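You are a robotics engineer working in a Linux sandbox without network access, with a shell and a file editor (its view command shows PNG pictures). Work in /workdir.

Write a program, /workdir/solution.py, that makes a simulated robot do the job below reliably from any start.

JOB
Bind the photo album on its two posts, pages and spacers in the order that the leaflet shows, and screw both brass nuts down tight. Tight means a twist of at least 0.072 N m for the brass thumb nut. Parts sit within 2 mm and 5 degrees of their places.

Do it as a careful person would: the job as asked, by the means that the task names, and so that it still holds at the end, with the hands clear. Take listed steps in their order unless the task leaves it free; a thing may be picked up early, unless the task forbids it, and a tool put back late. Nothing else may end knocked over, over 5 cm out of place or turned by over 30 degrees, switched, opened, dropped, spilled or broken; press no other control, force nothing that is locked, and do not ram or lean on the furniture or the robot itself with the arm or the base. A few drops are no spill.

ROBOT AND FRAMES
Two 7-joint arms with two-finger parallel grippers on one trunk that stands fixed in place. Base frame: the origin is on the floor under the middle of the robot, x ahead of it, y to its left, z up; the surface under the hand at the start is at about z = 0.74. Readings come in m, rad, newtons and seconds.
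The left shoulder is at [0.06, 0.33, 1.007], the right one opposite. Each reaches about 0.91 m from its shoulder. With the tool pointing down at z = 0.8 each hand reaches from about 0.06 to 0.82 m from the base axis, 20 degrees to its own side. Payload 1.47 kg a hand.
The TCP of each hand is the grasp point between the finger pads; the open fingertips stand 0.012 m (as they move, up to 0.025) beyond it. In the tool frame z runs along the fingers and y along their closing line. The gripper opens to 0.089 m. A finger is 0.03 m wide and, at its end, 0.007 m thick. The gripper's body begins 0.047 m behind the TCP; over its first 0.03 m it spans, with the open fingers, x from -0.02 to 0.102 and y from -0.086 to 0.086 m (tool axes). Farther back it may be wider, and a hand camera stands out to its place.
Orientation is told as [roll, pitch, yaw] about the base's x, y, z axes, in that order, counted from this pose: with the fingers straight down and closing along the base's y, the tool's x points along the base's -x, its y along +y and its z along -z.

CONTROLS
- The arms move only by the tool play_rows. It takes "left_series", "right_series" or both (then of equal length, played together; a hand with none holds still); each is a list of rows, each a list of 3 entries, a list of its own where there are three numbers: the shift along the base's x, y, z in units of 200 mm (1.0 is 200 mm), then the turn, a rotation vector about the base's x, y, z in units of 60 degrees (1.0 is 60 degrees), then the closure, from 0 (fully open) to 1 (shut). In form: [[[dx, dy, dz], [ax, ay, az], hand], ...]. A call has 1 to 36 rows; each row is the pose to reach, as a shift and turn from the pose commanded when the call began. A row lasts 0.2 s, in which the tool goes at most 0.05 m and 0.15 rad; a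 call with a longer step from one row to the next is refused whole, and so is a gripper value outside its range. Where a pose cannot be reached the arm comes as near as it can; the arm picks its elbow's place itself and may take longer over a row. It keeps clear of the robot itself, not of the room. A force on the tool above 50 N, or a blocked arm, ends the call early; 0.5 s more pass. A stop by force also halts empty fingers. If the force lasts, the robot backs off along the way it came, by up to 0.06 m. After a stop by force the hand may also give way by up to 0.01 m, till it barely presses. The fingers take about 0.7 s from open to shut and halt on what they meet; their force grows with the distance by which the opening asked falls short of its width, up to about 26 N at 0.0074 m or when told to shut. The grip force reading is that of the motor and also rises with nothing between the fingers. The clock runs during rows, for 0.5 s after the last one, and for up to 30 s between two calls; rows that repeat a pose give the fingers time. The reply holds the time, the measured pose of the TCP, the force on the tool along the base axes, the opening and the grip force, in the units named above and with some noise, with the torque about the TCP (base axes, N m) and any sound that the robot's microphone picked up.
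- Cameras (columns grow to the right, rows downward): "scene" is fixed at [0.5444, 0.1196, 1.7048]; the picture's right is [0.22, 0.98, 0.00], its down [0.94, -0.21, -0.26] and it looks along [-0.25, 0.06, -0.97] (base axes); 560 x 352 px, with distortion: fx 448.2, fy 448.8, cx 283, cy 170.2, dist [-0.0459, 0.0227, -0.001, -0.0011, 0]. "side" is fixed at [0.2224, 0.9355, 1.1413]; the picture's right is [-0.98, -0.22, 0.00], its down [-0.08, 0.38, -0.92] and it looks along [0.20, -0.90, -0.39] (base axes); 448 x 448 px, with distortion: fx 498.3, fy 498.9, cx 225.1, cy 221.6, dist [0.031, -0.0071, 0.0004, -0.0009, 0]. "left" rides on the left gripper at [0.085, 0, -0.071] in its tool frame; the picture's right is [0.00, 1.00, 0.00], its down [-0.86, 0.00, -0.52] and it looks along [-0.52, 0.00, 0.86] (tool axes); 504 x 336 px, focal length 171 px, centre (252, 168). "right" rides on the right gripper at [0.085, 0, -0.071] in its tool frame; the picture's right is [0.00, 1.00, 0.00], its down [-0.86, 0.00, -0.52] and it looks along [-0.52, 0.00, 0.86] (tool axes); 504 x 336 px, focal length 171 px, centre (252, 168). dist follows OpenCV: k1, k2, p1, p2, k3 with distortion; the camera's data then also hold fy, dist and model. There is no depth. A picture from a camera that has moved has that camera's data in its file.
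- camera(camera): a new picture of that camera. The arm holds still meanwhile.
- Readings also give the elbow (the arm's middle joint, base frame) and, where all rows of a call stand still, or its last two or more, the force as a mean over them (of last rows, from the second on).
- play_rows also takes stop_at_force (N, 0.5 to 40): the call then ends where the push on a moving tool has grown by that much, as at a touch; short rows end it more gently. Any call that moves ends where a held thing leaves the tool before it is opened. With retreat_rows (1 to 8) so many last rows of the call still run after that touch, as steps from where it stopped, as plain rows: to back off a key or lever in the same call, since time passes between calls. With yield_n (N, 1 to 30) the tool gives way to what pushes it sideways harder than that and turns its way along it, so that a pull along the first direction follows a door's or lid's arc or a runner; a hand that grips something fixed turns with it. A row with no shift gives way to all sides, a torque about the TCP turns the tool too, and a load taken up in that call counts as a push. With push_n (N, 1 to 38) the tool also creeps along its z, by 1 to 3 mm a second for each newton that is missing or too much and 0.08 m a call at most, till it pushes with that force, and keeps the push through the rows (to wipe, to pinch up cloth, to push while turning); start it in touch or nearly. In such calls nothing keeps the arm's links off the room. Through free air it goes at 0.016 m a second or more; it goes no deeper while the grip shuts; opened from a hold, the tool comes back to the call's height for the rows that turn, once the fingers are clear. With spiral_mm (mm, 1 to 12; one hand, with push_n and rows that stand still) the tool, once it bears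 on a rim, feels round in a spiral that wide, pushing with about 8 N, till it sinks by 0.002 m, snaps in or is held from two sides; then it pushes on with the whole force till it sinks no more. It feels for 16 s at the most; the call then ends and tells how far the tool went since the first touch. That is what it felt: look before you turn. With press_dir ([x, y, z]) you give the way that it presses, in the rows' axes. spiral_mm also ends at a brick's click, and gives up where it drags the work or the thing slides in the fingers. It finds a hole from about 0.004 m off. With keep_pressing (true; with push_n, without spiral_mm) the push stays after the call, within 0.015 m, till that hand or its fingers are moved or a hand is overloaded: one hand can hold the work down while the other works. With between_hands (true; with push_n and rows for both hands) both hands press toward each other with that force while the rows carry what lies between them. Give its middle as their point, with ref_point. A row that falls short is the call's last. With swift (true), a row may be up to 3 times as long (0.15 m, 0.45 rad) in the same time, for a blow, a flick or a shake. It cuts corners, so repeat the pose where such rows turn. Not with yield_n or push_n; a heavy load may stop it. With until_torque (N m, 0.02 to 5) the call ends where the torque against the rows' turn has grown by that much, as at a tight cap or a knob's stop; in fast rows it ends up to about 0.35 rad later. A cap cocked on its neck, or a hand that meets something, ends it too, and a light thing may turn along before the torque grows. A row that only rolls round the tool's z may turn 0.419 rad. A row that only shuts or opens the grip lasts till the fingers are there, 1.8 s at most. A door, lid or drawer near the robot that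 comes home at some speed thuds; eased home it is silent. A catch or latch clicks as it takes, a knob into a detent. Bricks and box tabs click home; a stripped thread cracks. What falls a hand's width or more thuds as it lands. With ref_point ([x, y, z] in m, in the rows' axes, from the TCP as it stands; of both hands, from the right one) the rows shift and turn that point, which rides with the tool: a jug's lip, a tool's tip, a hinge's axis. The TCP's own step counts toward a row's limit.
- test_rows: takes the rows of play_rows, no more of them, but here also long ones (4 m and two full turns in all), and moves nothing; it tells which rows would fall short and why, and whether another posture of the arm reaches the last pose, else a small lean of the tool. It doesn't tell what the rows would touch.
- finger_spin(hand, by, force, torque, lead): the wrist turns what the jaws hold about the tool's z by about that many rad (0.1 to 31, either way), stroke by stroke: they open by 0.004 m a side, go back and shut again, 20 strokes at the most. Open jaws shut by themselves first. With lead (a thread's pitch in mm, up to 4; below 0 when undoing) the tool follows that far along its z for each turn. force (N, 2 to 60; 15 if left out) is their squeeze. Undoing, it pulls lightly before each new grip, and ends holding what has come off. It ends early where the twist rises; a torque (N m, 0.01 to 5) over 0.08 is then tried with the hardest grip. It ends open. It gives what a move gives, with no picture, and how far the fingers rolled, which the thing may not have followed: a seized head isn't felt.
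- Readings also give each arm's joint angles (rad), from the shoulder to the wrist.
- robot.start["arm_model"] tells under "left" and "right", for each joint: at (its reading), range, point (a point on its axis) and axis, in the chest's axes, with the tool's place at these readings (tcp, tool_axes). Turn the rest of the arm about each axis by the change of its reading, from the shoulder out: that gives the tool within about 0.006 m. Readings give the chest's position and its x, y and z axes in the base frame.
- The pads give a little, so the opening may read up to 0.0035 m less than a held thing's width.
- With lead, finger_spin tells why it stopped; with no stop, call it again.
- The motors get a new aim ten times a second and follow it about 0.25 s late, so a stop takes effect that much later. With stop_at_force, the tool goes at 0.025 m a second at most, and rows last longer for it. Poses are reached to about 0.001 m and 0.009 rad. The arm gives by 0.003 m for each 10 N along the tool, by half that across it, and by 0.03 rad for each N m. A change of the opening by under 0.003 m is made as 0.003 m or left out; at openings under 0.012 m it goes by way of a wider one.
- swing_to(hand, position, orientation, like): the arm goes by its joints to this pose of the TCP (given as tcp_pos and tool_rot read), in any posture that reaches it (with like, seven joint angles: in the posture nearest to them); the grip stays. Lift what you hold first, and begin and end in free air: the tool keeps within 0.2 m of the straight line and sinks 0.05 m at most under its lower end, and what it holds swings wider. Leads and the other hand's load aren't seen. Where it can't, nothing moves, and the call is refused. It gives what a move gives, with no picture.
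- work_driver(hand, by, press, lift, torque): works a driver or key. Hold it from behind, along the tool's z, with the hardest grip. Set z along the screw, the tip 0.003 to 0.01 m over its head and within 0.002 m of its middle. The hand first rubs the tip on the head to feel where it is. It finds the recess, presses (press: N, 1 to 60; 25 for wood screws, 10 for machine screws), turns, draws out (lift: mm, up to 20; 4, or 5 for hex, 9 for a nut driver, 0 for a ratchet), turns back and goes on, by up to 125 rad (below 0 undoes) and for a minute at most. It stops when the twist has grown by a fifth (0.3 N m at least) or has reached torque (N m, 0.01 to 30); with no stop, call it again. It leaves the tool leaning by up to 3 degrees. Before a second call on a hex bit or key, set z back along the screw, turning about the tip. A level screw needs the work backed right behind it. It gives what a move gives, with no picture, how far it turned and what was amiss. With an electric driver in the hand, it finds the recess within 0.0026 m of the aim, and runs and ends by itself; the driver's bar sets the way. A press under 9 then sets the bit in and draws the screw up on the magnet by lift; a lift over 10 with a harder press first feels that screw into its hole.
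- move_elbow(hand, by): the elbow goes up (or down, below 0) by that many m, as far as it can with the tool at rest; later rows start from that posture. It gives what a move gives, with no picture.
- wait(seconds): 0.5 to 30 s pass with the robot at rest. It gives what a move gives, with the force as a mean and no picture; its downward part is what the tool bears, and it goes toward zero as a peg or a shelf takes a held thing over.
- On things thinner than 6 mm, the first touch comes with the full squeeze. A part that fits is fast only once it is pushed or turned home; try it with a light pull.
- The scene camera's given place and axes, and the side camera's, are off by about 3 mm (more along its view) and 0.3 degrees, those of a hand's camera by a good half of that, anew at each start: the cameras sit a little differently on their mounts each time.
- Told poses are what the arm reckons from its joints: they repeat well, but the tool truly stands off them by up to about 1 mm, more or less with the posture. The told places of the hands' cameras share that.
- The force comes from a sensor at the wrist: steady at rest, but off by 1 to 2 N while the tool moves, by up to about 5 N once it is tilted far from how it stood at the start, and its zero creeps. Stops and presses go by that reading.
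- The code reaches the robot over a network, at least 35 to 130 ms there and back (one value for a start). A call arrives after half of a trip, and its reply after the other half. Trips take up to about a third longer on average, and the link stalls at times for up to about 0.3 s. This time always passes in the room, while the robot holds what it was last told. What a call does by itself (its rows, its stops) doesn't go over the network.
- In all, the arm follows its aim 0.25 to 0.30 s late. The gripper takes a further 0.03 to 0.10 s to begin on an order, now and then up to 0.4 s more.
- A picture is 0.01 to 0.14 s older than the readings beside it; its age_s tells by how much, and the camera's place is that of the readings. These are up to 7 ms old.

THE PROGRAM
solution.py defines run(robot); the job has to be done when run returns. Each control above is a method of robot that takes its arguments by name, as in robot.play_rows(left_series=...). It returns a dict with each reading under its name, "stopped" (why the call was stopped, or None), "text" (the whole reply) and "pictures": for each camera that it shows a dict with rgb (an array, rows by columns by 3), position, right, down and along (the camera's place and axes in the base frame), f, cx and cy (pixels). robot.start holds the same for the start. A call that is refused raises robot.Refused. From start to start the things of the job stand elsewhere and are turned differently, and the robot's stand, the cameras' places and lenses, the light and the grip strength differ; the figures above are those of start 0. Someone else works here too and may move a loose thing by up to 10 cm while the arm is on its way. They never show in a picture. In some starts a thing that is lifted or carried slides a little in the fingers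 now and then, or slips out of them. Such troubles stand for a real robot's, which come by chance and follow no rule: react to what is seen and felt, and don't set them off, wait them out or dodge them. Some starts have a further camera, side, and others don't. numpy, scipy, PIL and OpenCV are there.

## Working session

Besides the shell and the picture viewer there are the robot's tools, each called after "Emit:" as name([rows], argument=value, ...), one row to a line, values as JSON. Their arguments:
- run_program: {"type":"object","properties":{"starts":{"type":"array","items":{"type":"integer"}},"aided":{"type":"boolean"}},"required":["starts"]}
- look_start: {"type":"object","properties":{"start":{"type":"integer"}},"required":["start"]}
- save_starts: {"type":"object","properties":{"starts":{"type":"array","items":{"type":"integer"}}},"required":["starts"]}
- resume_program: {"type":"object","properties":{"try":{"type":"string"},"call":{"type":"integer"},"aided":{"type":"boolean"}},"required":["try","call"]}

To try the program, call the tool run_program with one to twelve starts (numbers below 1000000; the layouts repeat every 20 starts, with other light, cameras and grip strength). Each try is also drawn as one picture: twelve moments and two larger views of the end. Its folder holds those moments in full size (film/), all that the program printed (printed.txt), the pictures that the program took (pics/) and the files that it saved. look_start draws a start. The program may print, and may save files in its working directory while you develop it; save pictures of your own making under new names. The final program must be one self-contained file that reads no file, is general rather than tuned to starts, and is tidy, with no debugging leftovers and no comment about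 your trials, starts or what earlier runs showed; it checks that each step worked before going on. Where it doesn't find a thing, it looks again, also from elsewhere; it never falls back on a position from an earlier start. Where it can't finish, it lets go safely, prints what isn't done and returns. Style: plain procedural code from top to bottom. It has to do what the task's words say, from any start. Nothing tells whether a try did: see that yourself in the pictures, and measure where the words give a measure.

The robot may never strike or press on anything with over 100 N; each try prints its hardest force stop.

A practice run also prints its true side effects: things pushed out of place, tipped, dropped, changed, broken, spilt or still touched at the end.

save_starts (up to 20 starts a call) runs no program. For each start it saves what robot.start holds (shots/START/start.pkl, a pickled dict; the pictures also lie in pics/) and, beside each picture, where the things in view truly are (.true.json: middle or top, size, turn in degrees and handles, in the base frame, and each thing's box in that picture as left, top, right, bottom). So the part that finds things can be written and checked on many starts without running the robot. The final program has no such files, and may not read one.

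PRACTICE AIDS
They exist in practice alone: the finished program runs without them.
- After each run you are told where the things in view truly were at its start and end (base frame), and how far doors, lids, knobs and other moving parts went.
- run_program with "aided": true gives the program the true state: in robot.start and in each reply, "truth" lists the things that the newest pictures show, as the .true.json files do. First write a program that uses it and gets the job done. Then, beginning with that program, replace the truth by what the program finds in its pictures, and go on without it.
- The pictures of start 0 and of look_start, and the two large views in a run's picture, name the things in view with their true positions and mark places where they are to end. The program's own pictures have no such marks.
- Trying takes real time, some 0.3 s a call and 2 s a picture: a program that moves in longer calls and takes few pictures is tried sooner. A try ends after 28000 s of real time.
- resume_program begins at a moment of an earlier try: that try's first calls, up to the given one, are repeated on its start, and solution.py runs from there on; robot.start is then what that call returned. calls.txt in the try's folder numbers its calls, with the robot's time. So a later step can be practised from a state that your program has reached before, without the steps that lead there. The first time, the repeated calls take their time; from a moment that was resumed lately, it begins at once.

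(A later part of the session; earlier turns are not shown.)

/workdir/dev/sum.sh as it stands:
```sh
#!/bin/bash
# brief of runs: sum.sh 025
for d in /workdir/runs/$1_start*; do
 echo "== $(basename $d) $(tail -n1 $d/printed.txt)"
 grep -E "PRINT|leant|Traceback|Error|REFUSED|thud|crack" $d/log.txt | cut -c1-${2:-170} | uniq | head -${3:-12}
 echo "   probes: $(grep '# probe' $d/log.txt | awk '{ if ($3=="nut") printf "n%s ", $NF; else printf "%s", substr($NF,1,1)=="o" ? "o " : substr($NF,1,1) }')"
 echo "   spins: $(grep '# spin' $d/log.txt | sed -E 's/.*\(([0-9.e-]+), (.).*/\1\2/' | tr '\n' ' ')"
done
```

Emit:
run_program(starts=[12,9,2,4,10,19], aided=true)

```text
start 12: the program ran to its end; ended at 854 s after 384 calls; force stops 0; side effects: none; picture: runs/025_start12/film.png
truly, at the start (base frame, m): album back middle [0.56, 0.223, 0.76], turned 62.0 degrees; lake page middle [0.603, 0.38, 0.759], turned -90.0 degrees; spacer strip middle [0.625, 0.076, 0.757], turned -87.0 degrees; poppies page middle [0.467, 0.49, 0.759], turned -90.0 degrees; spacer strip middle [0.57, 0.073, 0.757], turned -87.0 degrees; sunset page middle [0.603, 0.49, 0.759], turned -90.0 degrees; spacer strip middle [0.515, 0.07, 0.757], turned -87.0 degrees; daisies page middle [0.467, 0.38, 0.759], turned -90.0 degrees; album cover middle [0.586, -0.041, 0.756], turned -87.0 degrees; brass thumb nut middle [0.576, -0.107, 0.754], turned 64.0 degrees; brass thumb nut middle [0.463, 0.021, 0.754], turned 135.0 degrees; album cover board middle [0.538, 0.011, 0.748], turned -87.0 degrees; cardboard base middle [0.538, -0.196, 0.745], turned 93.0 degrees; album page board middle [0.54, 0.435, 0.748], turned -90.0 degrees; photo album leaflet middle [0.819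, 0.135, 0.873], turned -87.0 degrees
truly, at the end (base frame, m): album back middle [0.442, 0.243, 0.76], turned -136.0 degrees; lake page middle [0.438, 0.246, 0.749], turned -136.0 degrees; spacer strip middle [0.475, 0.21, 0.761], turned -136.0 degrees; poppies page middle [0.439, 0.246, 0.754], turned -136.0 degrees; spacer strip middle [0.475, 0.209, 0.75], turned -136.0 degrees; sunset page middle [0.439, 0.247, 0.76], turned -136.0 degrees; spacer strip middle [0.475, 0.209, 0.755], turned -136.0 degrees; daisies page middle [0.439, 0.247, 0.765], turned -136.0 degrees; album cover middle [0.442, 0.243, 0.768], turned -136.0 degrees; brass thumb nut middle [0.488, 0.222, 0.778], turned -48.0 degrees; brass thumb nut middle [0.462, 0.197, 0.778], turned 59.0 degrees; album page board middle [0.539, 0.436, 0.748], turned -90.0 degrees; cardboard base middle [0.538, -0.196, 0.745], turned 93.0 degrees; album cover board middle [0.538, 0.011, 0.748], turned -87.0 degrees
A nut: stopped in row 12 (right hand): the held thing left the tool; the commanded pose is now the measured one.
The album is bound and both nuts are tight.
clock 854 cpu 20 pics 87

start 9: the program ran to its end; ended at 1154 s after 506 calls; force stops 0; side effects: none; picture: runs/025_start9/film.png
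truly, at the start (base frame, m): album back middle [0.48, 0.055, 0.76], turned 80.0 degrees; lake page middle [0.503, 0.23, 0.759], turned -90.0 degrees; spacer strip middle [0.53, -0.075, 0.757], turned -90.0 degrees; poppies page middle [0.367, 0.34, 0.759], turned -90.0 degrees; spacer strip middle [0.475, -0.075, 0.757], turned -90.0 degrees; sunset page middle [0.503, 0.34, 0.759], turned -90.0 degrees; spacer strip middle [0.42, -0.075, 0.757], turned -90.0 degrees; daisies page middle [0.367, 0.23, 0.759], turned -90.0 degrees; album cover middle [0.485, -0.19, 0.756], turned -90.0 degrees; brass thumb nut middle [0.328, -0.095, 0.754], turned 142.0 degrees; brass thumb nut middle [0.379, -0.282, 0.746], turned -167.0 degrees; cardboard base middle [0.447, -0.348, 0.745], turned 93.0 degrees; album cover board middle [0.44, -0.135, 0.748], turned -90.0 degrees; album page board middle [0.44, 0.285, 0.748], turned -90.0 degrees; photo album leaflet middle [0.72, 0.016, 0.873], turned -89.0 degrees
truly, at the end (base frame, m): album back middle [0.353, 0.104, 0.76], turned -119.0 degrees; lake page middle [0.349, 0.105, 0.749], turned -119.0 degrees; spacer strip middle [0.395, 0.081, 0.75], turned -119.0 degrees; poppies page middle [0.349, 0.106, 0.754], turned -119.0 degrees; spacer strip middle [0.394, 0.081, 0.755], turned -119.0 degrees; sunset page middle [0.349, 0.107, 0.76], turned -119.0 degrees; spacer strip middle [0.394, 0.081, 0.761], turned -120.0 degrees; daisies page middle [0.349, 0.107, 0.765], turned -120.0 degrees; album cover middle [0.354, 0.105, 0.768], turned -120.0 degrees; brass thumb nut middle [0.403, 0.097, 0.778], turned 97.0 degrees; brass thumb nut middle [0.386, 0.065, 0.78], turned 70.0 degrees; cardboard base middle [0.447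, -0.348, 0.745], turned 93.0 degrees; album cover board middle [0.44, -0.135, 0.748], turned -90.0 degrees; album page board middle [0.44, 0.285, 0.748], turned -90.0 degrees
The album: the fingers missed what they were to take.
Could not tighten the first nut: it did not come tight.
Not done: tighten the first nut; tighten the second nut.
clock 1154 cpu 23 pics 101

start 2: the program ran to its end; ended at 982 s after 437 calls; force stops 0; side effects: none; picture: runs/025_start2/film.png
truly, at the start (base frame, m): album back middle [0.516, 0.128, 0.76], turned 28.0 degrees; lake page middle [0.553, 0.28, 0.759], turned -90.0 degrees; spacer strip middle [0.58, -0.025, 0.757], turned -90.0 degrees; poppies page middle [0.417, 0.39, 0.759], turned -90.0 degrees; spacer strip middle [0.525, -0.025, 0.757], turned -90.0 degrees; sunset page middle [0.553, 0.39, 0.759], turned -90.0 degrees; spacer strip middle [0.47, -0.025, 0.757], turned -90.0 degrees; daisies page middle [0.417, 0.28, 0.759], turned -90.0 degrees; album cover middle [0.535, -0.14, 0.756], turned -90.0 degrees; brass thumb nut middle [0.621, 0.036, 0.754], turned -89.0 degrees; brass thumb nut middle [0.328, -0.087, 0.746], turned 35.0 degrees; cardboard base middle [0.457, -0.292, 0.745], turned 95.0 degrees; album cover board middle [0.49, -0.085, 0.748], turned -90.0 degrees; album page board middle [0.49, 0.335, 0.748], turned -90.0 degrees; photo album leaflet middle [0.817, 0.067, 0.873], turned -106.0 degrees
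truly, at the end (base frame, m): album back middle [0.417, 0.154, 0.76], turned -119.0 degrees; lake page middle [0.412, 0.156, 0.749], turned -119.0 degrees; spacer strip middle [0.458, 0.132, 0.75], turned -119.0 degrees; poppies page middle [0.412, 0.156, 0.754], turned -119.0 degrees; spacer strip middle [0.457, 0.131, 0.755], turned -119.0 degrees; sunset page middle [0.412, 0.156, 0.76], turned -119.0 degrees; spacer strip middle [0.457, 0.131, 0.761], turned -119.0 degrees; daisies page middle [0.412, 0.157, 0.765], turned -119.0 degrees; album cover middle [0.417, 0.155, 0.768], turned -119.0 degrees; brass thumb nut middle [0.449, 0.116, 0.778], turned -137.0 degrees; brass thumb nut middle [0.466, 0.147, 0.778], turned -66.0 degrees; cardboard base middle [0.457, -0.292, 0.745], turned 95.0 degrees; album page board middle [0.49, 0.336, 0.748], turned -90.0 degrees; album cover board middle [0.49, -0.085, 0.748], turned -90.0 degrees
The album is bound and both nuts are tight.
clock 982 cpu 22 pics 94

start 4: the program ran to its end; ended at 865 s after 382 calls; force stops 0; side effects: none; picture: runs/025_start4/film.png
truly, at the start (base frame, m): album back middle [0.567, 0.129, 0.76], turned -54.0 degrees; lake page middle [0.603, 0.28, 0.759], turned -90.0 degrees; spacer strip middle [0.644, -0.026, 0.757], turned -91.0 degrees; poppies page middle [0.467, 0.39, 0.759], turned -90.0 degrees; spacer strip middle [0.589, -0.026, 0.757], turned -91.0 degrees; sunset page middle [0.603, 0.39, 0.759], turned -90.0 degrees; spacer strip middle [0.534, -0.025, 0.757], turned -91.0 degrees; daisies page middle [0.467, 0.28, 0.759], turned -90.0 degrees; album cover middle [0.598, -0.141, 0.756], turned -91.0 degrees; brass thumb nut middle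 [0.403, -0.121, 0.747], turned -81.0 degrees; brass thumb nut middle [0.475, -0.07, 0.754], turned -179.0 degrees; album cover board middle [0.554, -0.086, 0.748], turned -91.0 degrees; album page board middle [0.54, 0.335, 0.748], turned -90.0 degrees; cardboard base middle [0.55, -0.3, 0.745], turned 95.0 degrees; photo album leaflet middle [0.855, 0.218, 0.873], turned -103.0 degrees
truly, at the end (base frame, m): album back middle [0.461, 0.154, 0.76], turned -115.0 degrees; lake page middle [0.455, 0.156, 0.749], turned -115.0 degrees; spacer strip middle [0.503, 0.134, 0.755], turned -115.0 degrees; poppies page middle [0.455, 0.156, 0.754], turned -115.0 degrees; spacer strip middle [0.503, 0.134, 0.75], turned -115.0 degrees; sunset page middle [0.456, 0.156, 0.76], turned -114.0 degrees; spacer strip middle [0.503, 0.134, 0.761], turned -115.0 degrees; daisies page middle [0.456, 0.156, 0.765], turned -115.0 degrees; album cover middle [0.46, 0.155, 0.768], turned -115.0 degrees; brass thumb nut middle [0.511, 0.151, 0.778], turned 38.0 degrees; brass thumb nut middle [0.495, 0.118, 0.778], turned 124.0 degrees; cardboard base middle [0.55, -0.3, 0.745], turned 95.0 degrees; album page board middle [0.54, 0.336, 0.748], turned -90.0 degrees; album cover board middle [0.554, -0.086, 0.748], turned -91.0 degrees
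The album is bound and both nuts are tight.
clock 865 cpu 20 pics 83

start 10: the program ran to its end; ended at 954 s after 442 calls; force stops 0; side effects: none; picture: runs/025_start10/film.png
truly, at the start (base frame, m): album back middle [0.379, 0.067, 0.76], turned -118.0 degrees; lake page middle [0.529, 0.237, 0.759], turned -87.0 degrees; spacer strip middle [0.53, -0.075, 0.757], turned -90.0 degrees; poppies page middle [0.388, 0.34, 0.759], turned -87.0 degrees; spacer strip middle [0.475, -0.075, 0.757], turned -90.0 degrees; sunset page middle [0.524, 0.347, 0.759], turned -87.0 degrees; spacer strip middle [0.42, -0.075, 0.757], turned -90.0 degrees; daisies page middle [0.393, 0.23, 0.759], turned -87.0 degrees; album cover middle [0.485, -0.19, 0.756], turned -90.0 degrees; brass thumb nut middle [0.305, -0.252, 0.754], turned -122.0 degrees; brass thumb nut middle [0.563, 0.001, 0.747], turned 7.0 degrees; cardboard base middle [0.461, -0.343, 0.745], turned 90.0 degrees; album cover board middle [0.44, -0.135, 0.748], turned -90.0 degrees; album page board middle [0.463, 0.289, 0.748], turned -87.0 degrees; photo album leaflet middle [0.745, 0.147, 0.873], turned -97.0 degrees
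truly, at the end (base frame, m): album back middle [0.389, 0.105, 0.76], turned -116.0 degrees; lake page middle [0.384, 0.106, 0.749], turned -115.0 degrees; spacer strip middle [0.431, 0.085, 0.755], turned -115.0 degrees; poppies page middle [0.384, 0.106, 0.754], turned -115.0 degrees; spacer strip middle [0.431, 0.084, 0.75], turned -115.0 degrees; sunset page middle [0.384, 0.107, 0.76], turned -115.0 degrees; spacer strip middle [0.432, 0.085, 0.761], turned -115.0 degrees; daisies page middle [0.384, 0.107, 0.765], turned -115.0 degrees; album cover middle [0.389, 0.105, 0.768], turned -115.0 degrees; brass thumb nut middle [0.423, 0.068, 0.778], turned -171.0 degrees; brass thumb nut middle [0.439, 0.101, 0.778], turned -131.0 degrees; cardboard base middle [0.461, -0.343, 0.745], turned 90.0 degrees; album cover board middle [0.44, -0.135, 0.748], turned -90.0 degrees; album page board middle [0.463, 0.289, 0.748], turned -87.0 degrees
The album is bound and both nuts are tight.
clock 954 cpu 21 pics 92

start 19: the program ran to its end; ended at 1252 s after 584 calls; force stops 0; side effects: none; picture: runs/025_start19/film.png
truly, at the start (base frame, m): album back middle [0.438, 0.122, 0.76], turned -19.0 degrees; lake page middle [0.453, 0.28, 0.759], turned -90.0 degrees; spacer strip middle [0.48, -0.025, 0.757], turned -90.0 degrees; poppies page middle [0.317, 0.39, 0.759], turned -90.0 degrees; spacer strip middle [0.425, -0.025, 0.757], turned -90.0 degrees; sunset page middle [0.453, 0.39, 0.759], turned -90.0 degrees; spacer strip middle [0.37, -0.025, 0.757], turned -90.0 degrees; daisies page middle [0.317, 0.28, 0.759], turned -90.0 degrees; album cover middle [0.435, -0.14, 0.756], turned -90.0 degrees; brass thumb nut middle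 [0.349, -0.151, 0.754], turned 134.0 degrees; brass thumb nut middle [0.292, -0.232, 0.746], turned 34.0 degrees; photo album leaflet middle [0.672, 0.159, 0.873], turned -87.0 degrees; cardboard base middle [0.373, -0.298, 0.745], turned 91.0 degrees; album page board middle [0.39, 0.335, 0.748], turned -90.0 degrees; album cover board middle [0.39, -0.085, 0.748], turned -90.0 degrees
truly, at the end (base frame, m): album back middle [0.303, 0.16, 0.76], turned -109.0 degrees; lake page middle [0.298, 0.162, 0.749], turned -109.0 degrees; spacer strip middle [0.348, 0.146, 0.75], turned -109.0 degrees; poppies page middle [0.298, 0.162, 0.754], turned -109.0 degrees; spacer strip middle [0.348, 0.146, 0.761], turned -109.0 degrees; sunset page middle [0.298, 0.163, 0.76], turned -109.0 degrees; spacer strip middle [0.347, 0.146, 0.755], turned -109.0 degrees; daisies page middle [0.299, 0.163, 0.765], turned -109.0 degrees; album cover middle [0.303, 0.161, 0.768], turned -109.0 degrees; brass thumb nut middle [0.354, 0.163, 0.778], turned 88.0 degrees; brass thumb nut middle [0.342, 0.128, 0.778], turned 144.0 degrees; cardboard base middle [0.373, -0.298, 0.745], turned 91.0 degrees; album page board middle [0.389, 0.336, 0.748], turned -90.0 degrees; album cover board middle [0.39, -0.085, 0.748], turned -90.0 degrees; photo album leaflet middle [0.672, 0.159, 0.873], turned -87.0 degrees
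A nut: the fingers missed what they were to take.
A nut: the fingers missed what they were to take.
The album is bound and both nuts are tight.
clock 1252 cpu 25 pics 120
```

```bash
cd /workdir && dev/sum.sh 025; grep -n -E "finger_spin|# spin|# capped|run_down|PRINT|measure_album \[|grasp \[" runs/025_start9/log.txt | tail -n 50 | cut -c1-260
```

```text
== 025_start10 clock 954 cpu 21 pics 92
# PRINT The album is bound and both nuts are tight.
   probes: o o so o o ssssso so o n0.8 n1.1 n0.6 n1.5 n2.4 n1.9 n0.8 n4.4 
   spins: 17.8F 17.99F 2.129T 17.8F 17.99F 2.618T 2.496F 0.017T 0.384T 
== 025_start12 clock 854 cpu 20 pics 87
# PRINT A nut: stopped in row 12 (right hand): the held thing left the tool; the commanded pose is now the measured one.
# PRINT The album is bound and both nuts are tight.
   probes: o ssso o o o to o o n3.9 n4.3 
   spins: 17.99F 17.8F 2.147T 17.99F 17.8F 2.566T 0.297T 0.192T 
== 025_start19 clock 1252 cpu 25 pics 120
# PRINT A nut: the fingers missed what they were to take.
# PRINT The album is bound and both nuts are tight.
   probes: o tso so o o ssso o o n3.9 n0.8 n0.6 n4.1 
   spins: 17.63F 17.99F 2.862T 17.63F 17.99F 2.496T 2.059T 2.077T 1.955T 0.192T 2.059T 0.035T 
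== 025_start2 clock 982 cpu 22 pics 94
# PRINT The album is bound and both nuts are tight.
   probes: o o o o o tso ssso o n3.9 n4.8 
   spins: 17.99F 17.99F 1.588T 17.63F 17.99F 2.496T 1.78T 0.367T 0.663T 
== 025_start4 clock 865 cpu 20 pics 83
# PRINT The album is bound and both nuts are tight.
   probes: so so o o o sso o o n4.2 n1.2 n0.7 n2.6 
   spins: 17.45F 17.99F 2.566T 17.63F 17.99F 2.723T 0.14T 0.035T 
== 025_start9 clock 1154 cpu 23 pics 101
# PRINT The album: the fingers missed what they were to take.
# PRINT Could not tighten the first nut: it did not come tight.
# PRINT Not done: tighten the first nut; tighten the second nut.
   probes: o o ssso o o o to o n4.1 n5.0 
   spins: 17.8F 17.99F 1.937T 17.8F 8.517F 0F 0F 0F 0F 2.496F 2.496F 2.496F 1.955T 1.955T 
431:285 t579.5 finger_spin spin<run_down<add_nut {'by': 4.204000000000001, 'force': 15, 'lead': 0.8, 'torque': 0.1} R p[410.0, 107.0, 807.4] r[-0.01, -0.012, 2.857] F[0.2, 0.2, 4.5] T[-0.06, 0.04, -0.02] w23.2 g0.1 j3=-0.12 j7=1.10 STOP:the twist at the wrist 
434:# spin [] -> (1.937, True)
435:# run_down 37.733 True
436:286 t582.0 play_rows set_gap<let_go<run_down<add_nut  R p[409.9, 107.3, 807.9] r[-0.007, -0.014, 2.859] F[0.3, 0.2, -0.1] T[0.0, 0.05, -0.01] w32.8 g0.0 j3=-0.12 j7=1.11 E[-0.1, 0.3, 0.5]
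437:287 t583.4 play_rows move<rise<let_go<run_down<add_nut  R p[408.9, 107.0, 824.0] r[-0.007, -0.012, 2.859] F[0.0, 0.0, 0.1] T[0.02, 0.01, -0.02] w32.8 g0.0 j3=-0.12 j7=1.11 E[-1.1, 0.0, -3.4]
443:# measure_album ['right'] -> True
448:# capped [-0.5, 0.1, -1.4] yaw 0.0 lean 0.0 0.7311827956989247
469:# grasp ['right'] -> None
499:# grasp ['right'] -> None
533:# grasp ['right'] -> None
563:# grasp ['right'] -> None
578:394 t829.6 finger_spin spin<run_down<add_nut {'by': 18, 'force': 15, 'lead': 0.8, 'torque': 0.1} R p[390.7, 67.8, 805.3] r[0.002, 0.0, 0.62] F[0.4, -0.1, 0.2] T[0.04, 0.08, -0.01] w24.0 g0.0 j3=-0.74 j7=3.07
581:# spin [] -> (17.8, False)
582:395 t876.4 finger_spin spin<run_down<add_nut {'by': 18, 'force': 15, 'lead': 0.8, 'torque': 0.1} R p[390.7, 65.6, 809.5] r[0.01, -0.004, 1.857] F[0.2, -0.2, 0.6] T[0.09, 0.04, 0.0] w0.0 g15.7 j3=-0.47 j7=1.96 STOP:the grip shut on nothing
585:# spin [] -> (8.517, False)
586:396 t878.6 finger_spin spin<run_down<add_nut {'by': 13.681000000000001, 'force': 15, 'lead': 0.8, 'torque': 0.1} R p[390.8, 65.5, 809.5] r[0.01, -0.004, 1.857] F[0.1, -0.3, 0.6] T[0.06, 0.06, 0.0] w0.0 g15.4 j3=-0.47 j7=1.96 STOP:the jaws are shut, and hol
589:# spin [] -> (0, False)
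590:397 t880.8 finger_spin spin<run_down<add_nut {'by': 13.681000000000001, 'force': 15, 'lead': 0.8, 'torque': 0.1} R p[390.9, 65.5, 809.5] r[0.01, -0.004, 1.857] F[0.4, -0.3, 0.6] T[0.06, 0.08, 0.0] w0.0 g15.4 j3=-0.47 j7=1.96 STOP:the jaws are shut, and hol
593:# spin [] -> (0, False)
594:398 t883.0 finger_spin spin<run_down<add_nut {'by': 13.681000000000001, 'force': 15, 'lead': 0.8, 'torque': 0.1} R p[390.9, 65.5, 809.5] r[0.01, -0.004, 1.857] F[0.3, -0.2, 0.5] T[0.06, 0.05, 0.0] w0.0 g16.0 j3=-0.47 j7=1.96 STOP:the jaws are shut, and hol
597:# spin [] -> (0, False)
598:399 t885.3 finger_spin spin<run_down<add_nut {'by': 13.681000000000001, 'force': 15, 'lead': 0.8, 'torque': 0.1} R p[390.9, 65.6, 809.5] r[0.01, -0.004, 1.857] F[0.2, -0.2, 0.6] T[0.06, 0.04, 0.0] w0.0 g15.7 j3=-0.47 j7=1.96 STOP:the jaws are shut, and hol
601:# spin [] -> (0, False)
602:# run_down 26.319 False
603:400 t886.8 play_rows set_gap<let_go<run_down<add_nut  R p[390.8, 65.8, 810.3] r[0.01, -0.004, 1.857] F[-0.4, 0.2, 2.2] T[0.04, 0.04, 0.0] w9.6 g0.0 j3=-0.47 j7=1.96 E[-0.1, 0.2, 0.8]
604:401 t888.1 play_rows move<rise<let_go<run_down<add_nut  R p[390.8, 65.5, 829.1] r[0.01, -0.004, 1.857] F[0.1, -0.1, 0.0] T[0.04, 0.04, -0.01] w10.0 g0.1 j3=-0.49 j7=1.98 E[-0.1, -0.1, -0.4]
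610:# measure_album ['right'] -> True
615:# capped [-0.2, -0.4, -0.2] yaw 0.0 lean 0.0 0.7849462365591398
624:# measure_album ['left'] -> True
634:# grasp ['right'] -> None
635:426 t939.3 finger_spin spin<tighten {'by': 2.5, 'force': 15, 'lead': 0.8, 'torque': 0.105} R p[411.0, 97.5, 799.2] r[-0.002, 0.0, 2.335] F[0.4, -0.2, -0.1] T[0.06, 0.07, -0.01] w24.0 g0.1 j3=-0.05 j7=1.67
638:# spin [] -> (2.496, False)
649:# measure_album ['left'] -> True
659:# grasp ['right'] -> None
660:445 t986.2 finger_spin spin<tighten {'by': 2.5, 'force': 15, 'lead': 0.8, 'torque': 0.1} R p[408.4, 98.4, 799.1] r[-0.004, -0.005, 2.25] F[0.1, 0.0, 0.0] T[0.02, 0.04, 0.0] w23.6 g0.1 j3=-0.18 j7=1.69
663:# spin [] -> (2.496, False)
674:# measure_album ['left'] -> True
684:# grasp ['right'] -> None
685:464 t1041.5 finger_spin spin<tighten {'by': 2.5, 'force': 15, 'lead': 0.8, 'torque': 0.095} R p[407.6, 99.4, 798.8] r[0.005, 0.005, 2.171] F[0.0, 0.0, 0.0] T[0.03, 0.0, -0.01] w23.6 g0.0 j3=-0.11 j7=1.81
688:# spin [] -> (2.496, False)
699:# measure_album ['left'] -> True
709:# grasp ['right'] -> None
710:483 t1094.8 finger_spin spin<tighten {'by': 2.5, 'force': 15, 'lead': 0.8, 'torque': 0.09} R p[406.9, 100.1, 799.2] r[0.005, -0.005, 2.718] F[0.4, 0.0, -0.1] T[0.01, 0.07, -0.01] w24.0 g0.0 j3=-0.07 j7=1.28 STOP:the twist at the wrist rose to the torque as
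713:# spin [] -> (1.955, True)
724:# measure_album ['left'] -> True
734:# grasp ['right'] -> None
735:502 t1147.1 finger_spin spin<tighten {'by': 2.5, 'force': 15, 'lead': 0.8, 'torque': 0.09} R p[404.9, 98.5, 798.3] r[0.007, -0.005, 2.744] F[0.5, 0.1, 0.3] T[0.0, 0.09, -0.01] w24.0 g0.1 j3=-0.09 j7=1.25 STOP:the twist at the wrist rose to the torque asked
738:# spin [] -> (1.955, True)
741:# PRINT Could not tighten the first nut: it did not come tight.
742:# PRINT Not done: tighten the first nut; tighten the second nut.
```

```bash
cd /workdir && sed -n '405,434p;560,586p;616,660p' runs/025_start9/log.txt | cut -c1-300 | sed -E 's/play_rows //; s/ r\[[^]]*\]//'
```

```text
271 t408.0 set_gap<grasp<pick_nut<fetch_nut<add_nut  R p[327.7, -95.3, 775.6] F[0.1, 0.1, 0.3] T[0.02, 0.01, -0.01] w17.2 g0.1 j3=0.46 j7=0.75 E[-0.4, -0.1, -0.0]
272 t409.6 set_gap<grasp<pick_nut<fetch_nut<add_nut  R p[327.6, -95.3, 775.5] F[0.2, 0.2, 0.2] T[0.0, 0.02, -0.01] w14.8 g15.0 j3=0.46 j7=0.75 E[-0.5, -0.1, -0.1]
# grasp ['right'] -> None
# pick_nut ['right'] -> [0.8, -0.2, 20.8] yaw -179.9 lean 0.1 | true [328.0, -95.0, 755.0] yaw -127.0 lean 0.0 tilt 0
273 t411.5 move<rise<carry<put_on_post<add_nut  R p[328.0, -95.1, 816.7] F[0.1, 0.2, -0.3] T[0.01, 0.0, -0.02] w14.8 g16.0 j3=0.46 j7=0.66 E[-0.1, 0.1, 0.5]
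274 t413.7 swing_to swing<park<make_room<carry<put_on_post<add_nut  L p[400.0, 500.1, 909.9] F[0.4, 0.0, -0.2] T[-0.01, 0.06, -0.01] w88.8 g0.1 j3=-0.01 j7=-0.47
275 t416.4 move<carry<put_on_post<add_nut  R p[377.3, 100.9, 816.0] F[0.0, 0.1, 0.0] T[0.01, 0.0, -0.01] w14.8 g15.4 j3=0.47 j7=1.49 E[0.3, -0.4, -0.2]
276 t417.5 move<carry<put_on_post<add_nut  R p[377.3, 101.2, 806.6] F[0.1, 0.0, -0.2] T[0.03, 0.01, 0.0] w14.8 g15.3 j3=0.47 j7=1.49 E[0.3, -0.1, 0.2]
277 t420.1 move<lower<put_on_post<add_nut {'stop_at_force': 3.0} R p[377.3, 101.6, 798.5] F[0.4, 0.4, 1.2] T[-0.01, 0.02, -0.01] w14.8 g15.5 j3=0.46 j7=1.49 STOP:stopped in row 10 (right hand): the force on the tool changed by as much as was asked; the commanded pos
278 t421.4 move<rise<carry<put_on_post<add_nut  R p[377.3, 100.8, 816.2] F[0.1, 0.1, -0.1] T[0.02, 0.01, -0.01] w14.8 g15.5 j3=0.47 j7=1.48 E[0.2, -0.4, -0.1]
279 t422.5 move<carry<put_on_post<add_nut  R p[377.2, 100.9, 816.1] F[0.0, 0.1, -0.2] T[0.02, 0.0, -0.01] w14.8 g15.8 j3=0.47 j7=1.48 E[0.2, -0.4, -0.2]
280 t422.5 camera look<put_on_post<add_nut {'camera': 'right'} PIC67
# heldnut [0.8, 0.0, 20.9] yaw -180.0 lean 0.0 [1.0, -0.0, 20.9] yaw 180.0 lean 0.0 0.38235294117647056
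# fit_album [] -> ([408.0, 90.2, 740.0] yaw -20.1 lean 0.0, 0.6818) | true [407.2, 90.9, 760.0] yaw -20.0 lean 0.0 tilt 0
281 t424.5 move<put_on_post<add_nut  R p[413.3, 107.7, 810.8] F[0.3, 0.1, -0.1] T[0.0, 0.04, -0.01] w14.8 g15.4 j3=0.44 j7=1.44 E[-0.1, 0.2, -0.5]
282 t427.0 move<lower<put_on_post<add_nut {'stop_at_force': 3.0} R p[413.5, 107.8, 803.2] F[0.4, 0.1, 0.3] T[0.03, 0.04, -0.02] w14.8 g14.9 j3=0.44 j7=1.44 STOP:stopped in row 9 (right hand): the force on the tool changed by as much as was asked; the commanded pose 
# probe nut (0, 0) 4.1
# put_on_post [] -> None
283 t487.4 finger_spin spin<run_down<add_nut {'by': 18, 'force': 15, 'lead': 0.8, 'torque': 0.1} R p[410.0, 106.7, 804.3] F[0.0, -0.1, 0.2] T[0.04, 0.01, -0.01] w24.0 g0.0 j3=-0.61 j7=3.06
      > fingers rolled: 17.802
      > strokes: 7
# spin [] -> (17.8, False)
284 t555.7 finger_spin spin<run_down<add_nut {'by': 18, 'force': 15, 'lead': 0.8, 'torque': 0.1} R p[409.8, 106.4, 804.1] F[-0.1, -0.1, 0.0] T[0.05, -0.01, -0.01] w24.0 g0.0 j3=-0.29 j7=2.37
      > fingers rolled: 17.994
      > strokes: 7
# spin [] -> (17.99, False)
285 t579.5 finger_spin spin<run_down<add_nut {'by': 4.204000000000001, 'force': 15, 'lead': 0.8, 'torque': 0.1} R p[410.0, 107.0, 807.4] F[0.2, 0.2, 4.5] T[-0.06, 0.04, -0.02] w23.2 g0.1 j3=-0.12 j7=1.10 STOP:the twist at the wrist rose to the torque asked for
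      > fingers rolled: 1.937
      > strokes: 3
# spin [] -> (1.937, True)
382 t749.9 move<lower<grasp<pick_nut<fetch_nut<add_nut {'stop_at_force': 3.0} R p[361.3, -126.5, 776.1] F[-0.1, 0.2, 0.2] T[-0.01, 0.01, -0.02] w23.6 g0.0 j3=0.19 j7=0.62 E[0.4, -0.5, 0.4]
383 t751.4 set_gap<grasp<pick_nut<fetch_nut<add_nut  R p[361.3, -126.5, 776.2] F[0.1, 0.1, 0.3] T[0.01, 0.03, -0.01] w17.6 g0.1 j3=0.19 j7=0.62 E[0.2, -0.3, 0.4]
384 t753.3 set_gap<grasp<pick_nut<fetch_nut<add_nut  R p[361.3, -126.5, 776.2] F[0.0, 0.1, 0.2] T[0.02, 0.02, -0.01] w14.8 g13.5 j3=0.19 j7=0.62 E[0.2, -0.3, 0.4]
# grasp ['right'] -> None
# pick_nut ['right'] -> [-0.2, -0.4, 21.5] yaw 179.9 lean 0.2 | true [361.0, -126.0, 754.0] yaw -81.0 lean 0.0 tilt 0
385 t755.2 move<rise<carry<put_on_post<add_nut  R p[361.3, -125.6, 816.3] F[0.4, -0.1, -0.3] T[0.05, 0.08, -0.01] w14.8 g13.5 j3=0.20 j7=0.58 E[0.2, 0.6, -0.1]
386 t758.0 move<carry<put_on_post<add_nut  R p[372.4, 98.3, 816.3] F[0.1, 0.0, -0.1] T[0.03, 0.03, -0.01] w14.8 g14.7 j3=0.28 j7=1.46 E[0.4, -0.2, -0.1]
387 t759.1 move<carry<put_on_post<add_nut  R p[371.5, 98.4, 806.9] F[0.3, -0.2, -0.1] T[0.05, 0.06, -0.01] w14.8 g13.4 j3=0.27 j7=1.46 E[-0.5, -0.1, 0.3]
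388 t761.3 move<lower<put_on_post<add_nut {'stop_at_force': 3.0} R p[371.6, 98.0, 799.7] F[0.3, 0.2, 0.4] T[0.02, 0.05, -0.01] w14.8 g13.7 j3=0.27 j7=1.46 STOP:stopped in row 8 (right hand): the force on the tool changed by as much as was asked; the commanded pose now li
389 t762.6 move<rise<carry<put_on_post<add_nut  R p[371.7, 98.5, 817.8] F[0.2, -0.1, -0.1] T[0.04, 0.04, -0.02] w14.8 g14.2 j3=0.27 j7=1.46 E[-0.2, 0.0, 0.3]
390 t763.8 move<carry<put_on_post<add_nut  R p[371.6, 98.4, 817.6] F[0.1, -0.1, -0.1] T[0.05, 0.04, -0.01] w14.8 g13.7 j3=0.27 j7=1.46 E[-0.4, -0.1, 0.1]
391 t763.8 camera look<put_on_post<add_nut {'camera': 'right'} PIC86
# heldnut [-0.2, 0.0, 22.6] yaw -180.0 lean 0.0 [-0.3, 0.0, 22.6] yaw 180.0 lean 0.0 0.38235294117647056
# fit_album [] -> ([400.8, 86.0, 739.9] yaw -23.6 lean 0.0, 0.8022) | true [399.9, 86.9, 760.0] yaw -24.0 lean 0.0 tilt 0
392 t765.6 move<put_on_post<add_nut  R p[393.3, 69.2, 812.8] F[0.3, -0.2, -0.2] T[0.05, 0.07, -0.01] w14.8 g14.2 j3=0.26 j7=1.38 E[-0.5, -0.1, -0.1]
393 t768.2 move<lower<put_on_post<add_nut {'stop_at_force': 3.0} R p[393.7, 69.3, 803.9] F[0.7, -0.1, 0.3] T[0.06, 0.09, -0.01] w14.8 g14.0 j3=0.26 j7=1.39 STOP:stopped in row 10 (right hand): the force on the tool changed by as much as was asked; the commanded pose now 
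# probe nut (0, 0) 5.0
# put_on_post [] -> None
394 t829.6 finger_spin spin<run_down<add_nut {'by': 18, 'force': 15, 'lead': 0.8, 'torque': 0.1} R p[390.7, 67.8, 805.3] F[0.4, -0.1, 0.2] T[0.04, 0.08, -0.01] w24.0 g0.0 j3=-0.74 j7=3.07
      > fingers rolled: 17.802
      > strokes: 7
# spin [] -> (17.8, False)
395 t876.4 finger_spin spin<run_down<add_nut {'by': 18, 'force': 15, 'lead': 0.8, 'torque': 0.1} R p[390.7, 65.6, 809.5] F[0.2, -0.2, 0.6] T[0.09, 0.04, 0.0] w0.0 g15.7 j3=-0.47 j7=1.96 STOP:the grip shut on nothing
      > fingers rolled: 8.517
      > strokes: 4
# spin [] -> (8.517, False)
396 t878.6 finger_spin spin<run_down<add_nut {'by': 13.681000000000001, 'force': 15, 'lead': 0.8, 'torque': 0.1} R p[390.8, 65.5, 809.5] F[0.1, -0.3, 0.6] T[0.06, 0.06, 0.0] w0.0 g15.4 j3=-0.47 j7=1.96 STOP:the jaws are shut, and hold nothing
410 t896.8 move<rise<swing<park<make_room<travel  R p[355.3, 102.4, 875.7] F[0.3, -0.2, 0.0] T[0.05, 0.06, -0.01] w88.8 g0.1 j3=-0.30 j7=1.32 E[0.4, -0.1, 0.7]
411 t899.3 swing_to swing<park<make_room<travel<look_at_album<measure_album  R p[400.1, -300.4, 909.5] F[-0.1, 0.0, 0.1] T[0.03, 0.01, -0.01] w88.8 g0.1 j3=0.19 j7=0.02
412 t902.2 swing_to swing<travel<look_at_album<measure_album<refind_album<tighten  L p[396.2, 84.8, 875.3] F[0.8, -0.4, -0.9] T[0.04, 0.13, -0.01] w88.8 g0.1 j3=0.07 j7=0.21
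413 t903.5 move<travel<look_at_album<measure_album<refind_album<tighten  L p[396.4, 84.8, 830.3] F[0.8, -0.5, -0.7] T[0.05, 0.12, -0.01] w88.8 g0.0 j3=0.08 j7=0.21 E[0.2, 0.5, 0.3]
414 t903.5 camera look<look_at_album<measure_album<refind_album<tighten {'camera': 'left'} PIC91
415 t905.9 move<travel<look_at_album<measure_album<refind_album<tighten  L p[355.3, 102.0, 829.9] F[0.9, -0.5, -0.8] T[0.07, 0.15, -0.01] w88.8 g0.1 j3=0.09 j7=0.23 E[0.3, -0.5, -0.1]
416 t905.9 camera look<look_at_album<measure_album<refind_album<tighten {'camera': 'left'} PIC92
# fit_album [] -> ([403.8, 81.0, 740.1] yaw -24.1 lean 0.0, 0.7897) | true [403.9, 80.9, 760.0] yaw -24.0 lean 0.0 tilt 0
# measure_album ['left'] -> True
417 t907.7 move<rise<swing<park<make_room<travel  L p[355.1, 102.5, 875.0] F[0.6, -0.5, -0.9] T[0.06, 0.1, -0.01] w88.8 g0.1 j3=0.01 j7=0.23 E[-0.0, 0.1, 0.0]
418 t910.6 swing_to swing<park<make_room<travel<tighten  L p[400.5, 499.4, 909.3] F[0.6, -0.6, -1.0] T[0.07, 0.09, -0.01] w88.8 g0.2 j3=-0.01 j7=-0.46
419 t913.2 swing_to swing<travel<tighten  R p[411.2, 97.8, 875.5] F[0.3, -0.5, 0.1] T[0.1, 0.06, 0.0] w88.8 g0.0 j3=0.00 j7=1.30
420 t914.5 move<travel<tighten  R p[410.9, 97.1, 824.8] F[0.4, -0.2, 0.0] T[0.05, 0.08, 0.0] w88.8 g0.2 j3=0.01 j7=1.31 E[-0.3, -0.4, -0.2]
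421 t915.6 move<grasp<tighten  R p[411.9, 98.0, 825.0] F[0.4, -0.2, 0.1] T[0.06, 0.07, 0.0] w23.6 g0.1 j3=0.01 j7=1.31 E[0.7, 0.5, 0.1]
422 t916.7 move<grasp<tighten  R p[411.4, 97.4, 811.0] F[0.4, -0.3, -0.2] T[0.06, 0.07, -0.01] w23.6 g0.0 j3=0.01 j7=1.31 E[0.2, -0.1, 0.1]
423 t919.0 move<lower<grasp<tighten {'stop_at_force': 3.0} R p[411.4, 97.4, 799.1] F[0.2, -0.3, 0.2] T[0.07, 0.04, 0.0] w23.6 g0.0 j3=0.01 j7=1.31 E[0.1, -0.0, 0.2]
424 t920.5 set_gap<grasp<tighten  R p[411.4, 97.4, 799.2] F[0.1, -0.2, 0.1] T[0.05, 0.03, 0.0] w17.6 g0.1 j3=0.01 j7=1.31 E[0.1, -0.0, 0.2]
425 t922.0 set_gap<grasp<tighten  R p[411.4, 97.4, 799.2] F[0.1, -0.3, 0.2] T[0.05, 0.03, 0.01] w14.8 g13.7 j3=0.01 j7=1.31 E[0.1, -0.0, 0.2]
# grasp ['right'] -> None
426 t939.3 finger_spin spin<tighten {'by': 2.5, 'force': 15, 'lead': 0.8, 'torque': 0.105} R p[411.0, 97.5, 799.2] F[0.4, -0.2, -0.1] T[0.06, 0.07, -0.01] w24.0 g0.1 j3=-0.05 j7=1.67
      > fingers rolled: 2.496
      > strokes: 3
# spin [] -> (2.496, False)
427 t940.9 set_gap<let_go<tighten  R p[411.0, 97.5, 799.3] F[0.4, 0.1, 0.1] T[0.05, 0.06, -0.01] w33.6 g0.1 j3=-0.05 j7=1.67 E[0.0, 0.0, 0.1]
428 t942.4 move<rise<let_go<tighten  R p[411.3, 97.2, 824.6] F[0.2, 0.1, 0.1] T[0.01, 0.04, 0.0] w34.0 g0.0 j3=-0.05 j7=1.67 E[0.3, -0.3, -0.4]
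429 t943.9 move<rise<swing<park<make_room<travel  R p[411.0, 97.9, 875.2] F[0.1, -0.2, -0.2] T[0.04, 0.02, -0.01] w34.0 g0.1 j3=-0.05 j7=1.68 E[-0.1, 0.5, 0.2]
430 t946.6 swing_to swing<park<make_room<travel<look_at_album<measure_album  R p[400.3, -300.0, 910.1] F[0.3, -0.4, 0.1] T[0.08, 0.06, 0.0] w34.0 g0.0 j3=0.18 j7=0.02
431 t949.6 swing_to swing<travel<look_at_album<measure_album<refind_album<tighten  L p[395.2, 85.3, 875.2] F[0.8, -0.3, -1.0] T[0.02, 0.13, 0.0] w88.8 g0.0 j3=0.00 j7=0.21
432 t950.9 move<travel<look_at_album<measure_album<refind_album<tighten  L p[394.7, 85.5, 830.3] F[0.7, -0.6, -0.6] T[0.06, 0.12, 0.0] w88.8 g0.2 j3=0.01 j7=0.21 E[-0.0, 0.4, 0.3]
433 t950.9 camera look<look_at_album<measure_album<refind_album<tighten {'camera': 'left'} PIC93
434 t953.2 move<travel<look_at_album<measure_album<refind_album<tighten  L p[354.0, 102.9, 830.3] F[1.0, -0.7, -0.4] T[0.08, 0.15, -0.01] w88.8 g0.0 j3=0.02 j7=0.24 E[0.4, -0.6, 0.3]
435 t953.2 camera look<look_at_album<measure_album<refind_album<tighten {'camera': 'left'} PIC94
# fit_album [] -> ([400.7, 82.0, 740.0] yaw -28.7 lean 0.0, 0.824) | true [401.5, 82.9, 760.0] yaw -28.0 lean 0.0 tilt 0
# measure_album ['left'] -> True
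436 t955.0 move<rise<swing<park<make_room<travel  L p[353.1, 103.4, 874.9] F[1.0, -0.5, -0.7] T[0.06, 0.16, -0.01] w88.8 g0.2 j3=0.03 j7=0.23 E[-0.7, 0.1, -0.1]
437 t957.3 swing_to swing<park<make_room<travel<tighten  L p[399.9, 500.2, 910.2] F[0.8, -0.5, -0.7] T[0.06, 0.12, 0.0] w88.8 g0.0 j3=-0.01 j7=-0.47
438 t959.9 swing_to swing<travel<tighten  R p[409.0, 98.1, 875.0] F[0.3, -0.1, 0.0] T[0.04, 0.06, 0.0] w34.0 g0.0 j3=0.01 j7=1.39
439 t961.2 move<travel<tighten  R p[409.3, 97.3, 825.1] F[0.2, -0.4, 0.1] T[0.08, 0.05, -0.01] w88.4 g0.0 j3=0.01 j7=1.39 E[-0.1, -0.5, 0.1]
440 t962.3 move<grasp<tighten  R p[410.2, 97.9, 825.4] F[0.4, -0.1, 0.0] T[0.04, 0.08, -0.01] w23.2 g0.0 j3=0.01 j7=1.39 E[0.8, 0.1, 0.4]
441 t963.4 move<grasp<tighten  R p[409.7, 98.2, 811.0] F[0.2, -0.1, 0.0] T[0.04, 0.04, 0.0] w23.2 g0.0 j3=0.01 j7=1.39 E[0.3, 0.4, 0.1]
442 t965.7 move<lower<grasp<tighten {'stop_at_force': 3.0} R p[409.5, 98.4, 798.9] F[0.3, -0.2, 0.6] T[0.05, 0.06, -0.01] w23.2 g0.1 j3=0.01 j7=1.39 E[0.0, 0.4, 0.0]
443 t967.1 set_gap<grasp<tighten  R p[409.5, 98.4, 799.0] F[0.3, -0.1, 0.4] T[0.04, 0.05, 0.0] w17.2 g0.1 j3=0.01 j7=1.39 E[0.0, 0.3, 0.1]
444 t968.6 set_gap<grasp<tighten  R p[409.6, 98.5, 799.0] F[0.4, -0.1, 0.5] T[0.05, 0.05, -0.01] w14.8 g14.9 j3=0.01 j7=1.39 E[0.1, 0.4, 0.1]
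# grasp ['right'] -> None
445 t986.2 finger_spin spin<tighten {'by': 2.5, 'force': 15, 'lead': 0.8, 'torque': 0.1} R p[408.4, 98.4, 799.1] F[0.1, 0.0, 0.0] T[0.02, 0.04, 0.0] w23.6 g0.1 j3=-0.18 j7=1.69
```

```bash
cd /workdir && for d in runs/025_*; do echo $d; grep -E "finger_spin|move<lower<put_on_post|move<rise<let_go<run_down" $d/log.txt | sed -E 's/^([0-9]+) t[0-9.]+ (finger_spin|play_rows) ([a-z_<]*).* R p(\[[^]]*\]) r(\[[^]]*\]) F(\[[^]]*\]) T.* j3=([-0-9.]*) j7=([-0-9.]*)( E\[[^]]*\])?.*/\1 \3 \4 \5 F\6 j3=\7 j7=\8\9/' | grep -B1 -A1 "spin<run" | grep -v "^--" | sed -E 's/<add_nut//; s/move<//; s/<put_on_post//; s/<let_go<run_down//'; done
```

```text
runs/025_start10
313 lower [442.6, 111.0, 805.9] [0.0, 0.004, 2.826] F[-0.3, -0.7, -1.1] j3=0.23 j7=1.29
314 spin<run_down [441.9, 111.1, 804.5] [0.014, -0.009, 0.723] F[-0.4, -1.1, 0.0] j3=-0.42 j7=3.06
315 spin<run_down [441.0, 110.9, 803.2] [0.002, -0.016, 1.562] F[-0.5, -0.9, 0.1] j3=-0.23 j7=2.32
316 spin<run_down [440.1, 109.2, 802.6] [-0.021, 0.0, 3.112] F[-0.1, -0.9, 0.3] j3=0.04 j7=0.89
318 rise [439.9, 109.8, 825.1] [-0.021, 0.001, 3.112] F[-0.4, -0.8, 0.6] j3=0.04 j7=0.89 E[-0.2, 0.6, 0.1]
370 lower [428.1, 76.8, 804.2] [0.002, -0.004, 2.817] F[-0.1, -0.8, 0.2] j3=0.65 j7=1.46
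371 spin<run_down [426.0, 74.7, 802.5] [0.006, 0.007, 0.702] F[-0.5, -0.8, 0.2] j3=-0.45 j7=3.06
372 spin<run_down [425.5, 71.8, 800.3] [0.012, -0.009, 1.544] F[-0.8, -0.8, 0.1] j3=-0.22 j7=2.31
373 spin<run_down [424.8, 71.3, 799.9] [-0.006, -0.016, 2.934] F[-0.5, -1.2, 0.0] j3=0.02 j7=1.03
375 rise [425.0, 71.4, 825.3] [-0.006, -0.014, 2.934] F[-0.6, -1.0, -0.2] j3=0.02 j7=1.03 E[0.2, 0.1, 0.3]
runs/025_start12
295 lower [489.2, 227.5, 803.7] [0.002, -0.003, 2.438] F[-0.7, 0.4, 0.2] j3=-0.10 j7=1.58
296 spin<run_down [488.3, 226.4, 801.3] [0.011, -0.004, -3.002] F[-0.7, 0.2, 0.3] j3=0.06 j7=0.80
297 spin<run_down [486.7, 226.4, 799.1] [0.004, 0.018, 1.187] F[-0.8, 0.2, 0.2] j3=-0.27 j7=2.78
298 spin<run_down [487.2, 225.9, 798.4] [0.016, -0.005, 2.824] F[-0.6, 0.1, 0.3] j3=-0.01 j7=1.23
300 rise [486.8, 225.7, 825.2] [0.016, -0.005, 2.824] F[-0.8, -0.1, 0.1] j3=-0.01 j7=1.23 E[-0.4, -0.2, 0.2]
331 lower [461.5, 200.4, 804.1] [-0.003, 0.0, 2.405] F[-0.9, 0.4, 0.6] j3=-0.05 j7=1.64
332 spin<run_down [460.8, 198.4, 801.0] [0.019, -0.005, -3.037] F[-0.6, 0.4, -0.4] j3=0.09 j7=0.87
333 spin<run_down [456.1, 197.4, 797.9] [0.008, 0.016, 1.154] F[-0.8, 0.2, 0.1] j3=-0.29 j7=2.78
334 spin<run_down [455.9, 197.2, 797.7] [0.014, 0.0, 2.384] F[-0.6, -0.2, 0.4] j3=-0.06 j7=1.66
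336 rise [455.9, 197.1, 825.1] [0.014, 0.0, 2.384] F[-0.4, -0.2, 0.1] j3=-0.06 j7=1.66 E[0.0, -0.1, 0.1]
runs/025_start19
259 lower [357.7, 159.9, 803.1] [0.002, 0.002, 2.806] F[0.2, 0.0, 0.1] j3=0.43 j7=1.57
260 spin<run_down [358.5, 160.9, 801.6] [0.005, -0.004, 0.881] F[0.2, 0.2, -0.2] j3=-0.46 j7=3.06
261 spin<run_down [356.6, 159.9, 801.4] [-0.008, 0.005, 1.716] F[0.3, 0.1, -0.1] j3=-0.22 j7=2.36
262 spin<run_down [356.8, 160.0, 801.2] [0.007, 0.007, 2.895] F[0.3, 0.1, -0.1] j3=-0.06 j7=1.25
264 rise [356.5, 159.6, 824.7] [0.007, 0.007, 2.895] F[0.5, 0.2, -0.5] j3=-0.06 j7=1.26 E[-0.3, -0.4, -0.3]
455 lower [345.2, 125.3, 804.0] [0.0, -0.002, 2.777] F[0.3, 0.2, -0.2] j3=0.34 j7=1.52
456 spin<run_down [345.5, 126.5, 804.0] [-0.002, -0.002, 0.841] F[0.3, 0.2, -0.4] j3=-0.56 j7=3.06
457 spin<run_down [344.0, 124.3, 802.4] [-0.004, 0.009, 1.675] F[0.2, 0.3, -0.4] j3=-0.27 j7=2.37
458 spin<run_down [343.6, 124.1, 801.3] [0.012, 0.018, 2.873] F[0.2, 0.1, -0.3] j3=-0.14 j7=1.25
460 rise [343.2, 123.8, 824.8] [0.012, 0.018, 2.873] F[0.1, 0.2, -0.4] j3=-0.14 j7=1.25 E[-0.4, -0.3, -0.2]
runs/025_start2
329 lower [462.6, 156.8, 804.1] [0.005, 0.002, 2.784] F[0.3, 0.3, 0.6] j3=0.00 j7=1.24
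330 spin<run_down [460.5, 157.0, 802.3] [0.012, -0.01, -2.663] F[0.2, 0.4, 0.2] j3=0.18 j7=0.50
331 spin<run_down [459.5, 155.4, 800.8] [0.009, 0.026, 1.319] F[0.1, 0.6, 0.1] j3=-0.25 j7=2.59
332 spin<run_down [458.1, 155.6, 800.4] [0.021, 0.012, 2.464] F[0.2, 0.4, 0.2] j3=-0.04 j7=1.55
334 rise [458.9, 155.1, 825.5] [0.021, 0.012, 2.464] F[0.2, 0.6, -0.2] j3=-0.04 j7=1.55 E[0.8, -0.5, 0.5]
365 lower [447.7, 120.1, 803.9] [-0.002, 0.002, 2.782] F[-0.1, 0.5, 0.4] j3=-0.01 j7=1.21
366 spin<run_down [447.5, 120.7, 801.7] [0.0, 0.0, 0.85] F[0.4, 0.8, 0.1] j3=-0.33 j7=2.99
367 spin<run_down [448.4, 119.3, 799.6] [0.009, 0.004, 1.696] F[0.3, 0.8, 0.0] j3=-0.15 j7=2.23
368 spin<run_down [447.2, 119.0, 799.8] [0.009, -0.007, 2.771] F[0.5, 0.6, 0.1] j3=0.05 j7=1.25
370 rise [447.1, 118.9, 824.8] [0.009, -0.007, 2.771] F[0.5, 0.8, 0.0] j3=0.05 j7=1.25 E[-0.1, -0.1, -0.2]
runs/025_start4
287 lower [510.9, 157.3, 803.7] [0.0, 0.004, 2.773] F[-0.5, 0.5, 0.6] j3=0.04 j7=1.22
288 spin<run_down [512.0, 156.4, 801.3] [0.0, -0.007, 1.023] F[-0.4, 0.6, 0.5] j3=-0.31 j7=2.80
289 spin<run_down [512.3, 155.8, 797.8] [-0.014, -0.01, 1.866] F[-0.3, 0.3, 0.6] j3=-0.16 j7=2.02
290 spin<run_down [511.4, 154.2, 797.7] [-0.009, 0.011, 2.946] F[-0.2, 0.2, 0.8] j3=0.04 j7=1.04
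292 rise [512.1, 154.4, 824.7] [-0.009, 0.011, 2.946] F[-0.3, 0.2, 0.7] j3=0.04 j7=1.03 E[0.7, 0.2, -0.3]
329 lower [497.4, 123.2, 805.1] [0.0, 0.007, 2.721] F[-0.2, 0.1, -0.5] j3=0.01 j7=1.24
330 spin<run_down [495.1, 122.0, 803.5] [0.003, 0.005, 0.794] F[-0.4, 0.2, 1.1] j3=-0.35 j7=2.98
331 spin<run_down [494.3, 120.5, 801.7] [0.005, -0.002, 1.634] F[-0.3, 0.3, 1.3] j3=-0.19 j7=2.22
332 spin<run_down [494.1, 118.7, 801.9] [0.007, -0.01, 2.754] F[-0.4, 0.3, 1.3] j3=0.03 j7=1.19
334 rise [493.4, 118.5, 825.0] [0.007, -0.01, 2.754] F[-0.2, 0.1, 1.1] j3=0.03 j7=1.19 E[-0.7, -0.2, 0.0]
runs/025_start9
282 lower [413.5, 107.8, 803.2] [0.002, -0.003, 2.794] F[0.4, 0.1, 0.3] j3=0.44 j7=1.44
283 spin<run_down [410.0, 106.7, 804.3] [0.002, -0.005, 0.686] F[0.0, -0.1, 0.2] j3=-0.61 j7=3.06
284 spin<run_down [409.8, 106.4, 804.1] [0.006, -0.009, 1.524] F[-0.1, -0.1, 0.0] j3=-0.29 j7=2.37
285 spin<run_down [410.0, 107.0, 807.4] [-0.01, -0.012, 2.857] F[0.2, 0.2, 4.5] j3=-0.12 j7=1.10
287 rise [408.9, 107.0, 824.0] [-0.007, -0.012, 2.859] F[0.0, 0.0, 0.1] j3=-0.12 j7=1.11 E[-1.1, 0.0, -3.4]
393 lower [393.7, 69.3, 803.9] [0.0, 0.0, 2.735] F[0.7, -0.1, 0.3] j3=0.26 j7=1.39
394 spin<run_down [390.7, 67.8, 805.3] [0.002, 0.0, 0.62] F[0.4, -0.1, 0.2] j3=-0.74 j7=3.07
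395 spin<run_down [390.7, 65.6, 809.5] [0.01, -0.004, 1.857] F[0.2, -0.2, 0.6] j3=-0.47 j7=1.96
396 spin<run_down [390.8, 65.5, 809.5] [0.01, -0.004, 1.857] F[0.1, -0.3, 0.6] j3=-0.47 j7=1.96
397 spin<run_down [390.9, 65.5, 809.5] [0.01, -0.004, 1.857] F[0.4, -0.3, 0.6] j3=-0.47 j7=1.96
398 spin<run_down [390.9, 65.5, 809.5] [0.01, -0.004, 1.857] F[0.3, -0.2, 0.5] j3=-0.47 j7=1.96
399 spin<run_down [390.9, 65.6, 809.5] [0.01, -0.004, 1.857] F[0.2, -0.2, 0.6] j3=-0.47 j7=1.96
401 rise [390.8, 65.5, 829.1] [0.01, -0.004, 1.857] F[0.1, -0.1, 0.0] j3=-0.49 j7=1.98 E[-0.1, -0.1, -0.4]
```

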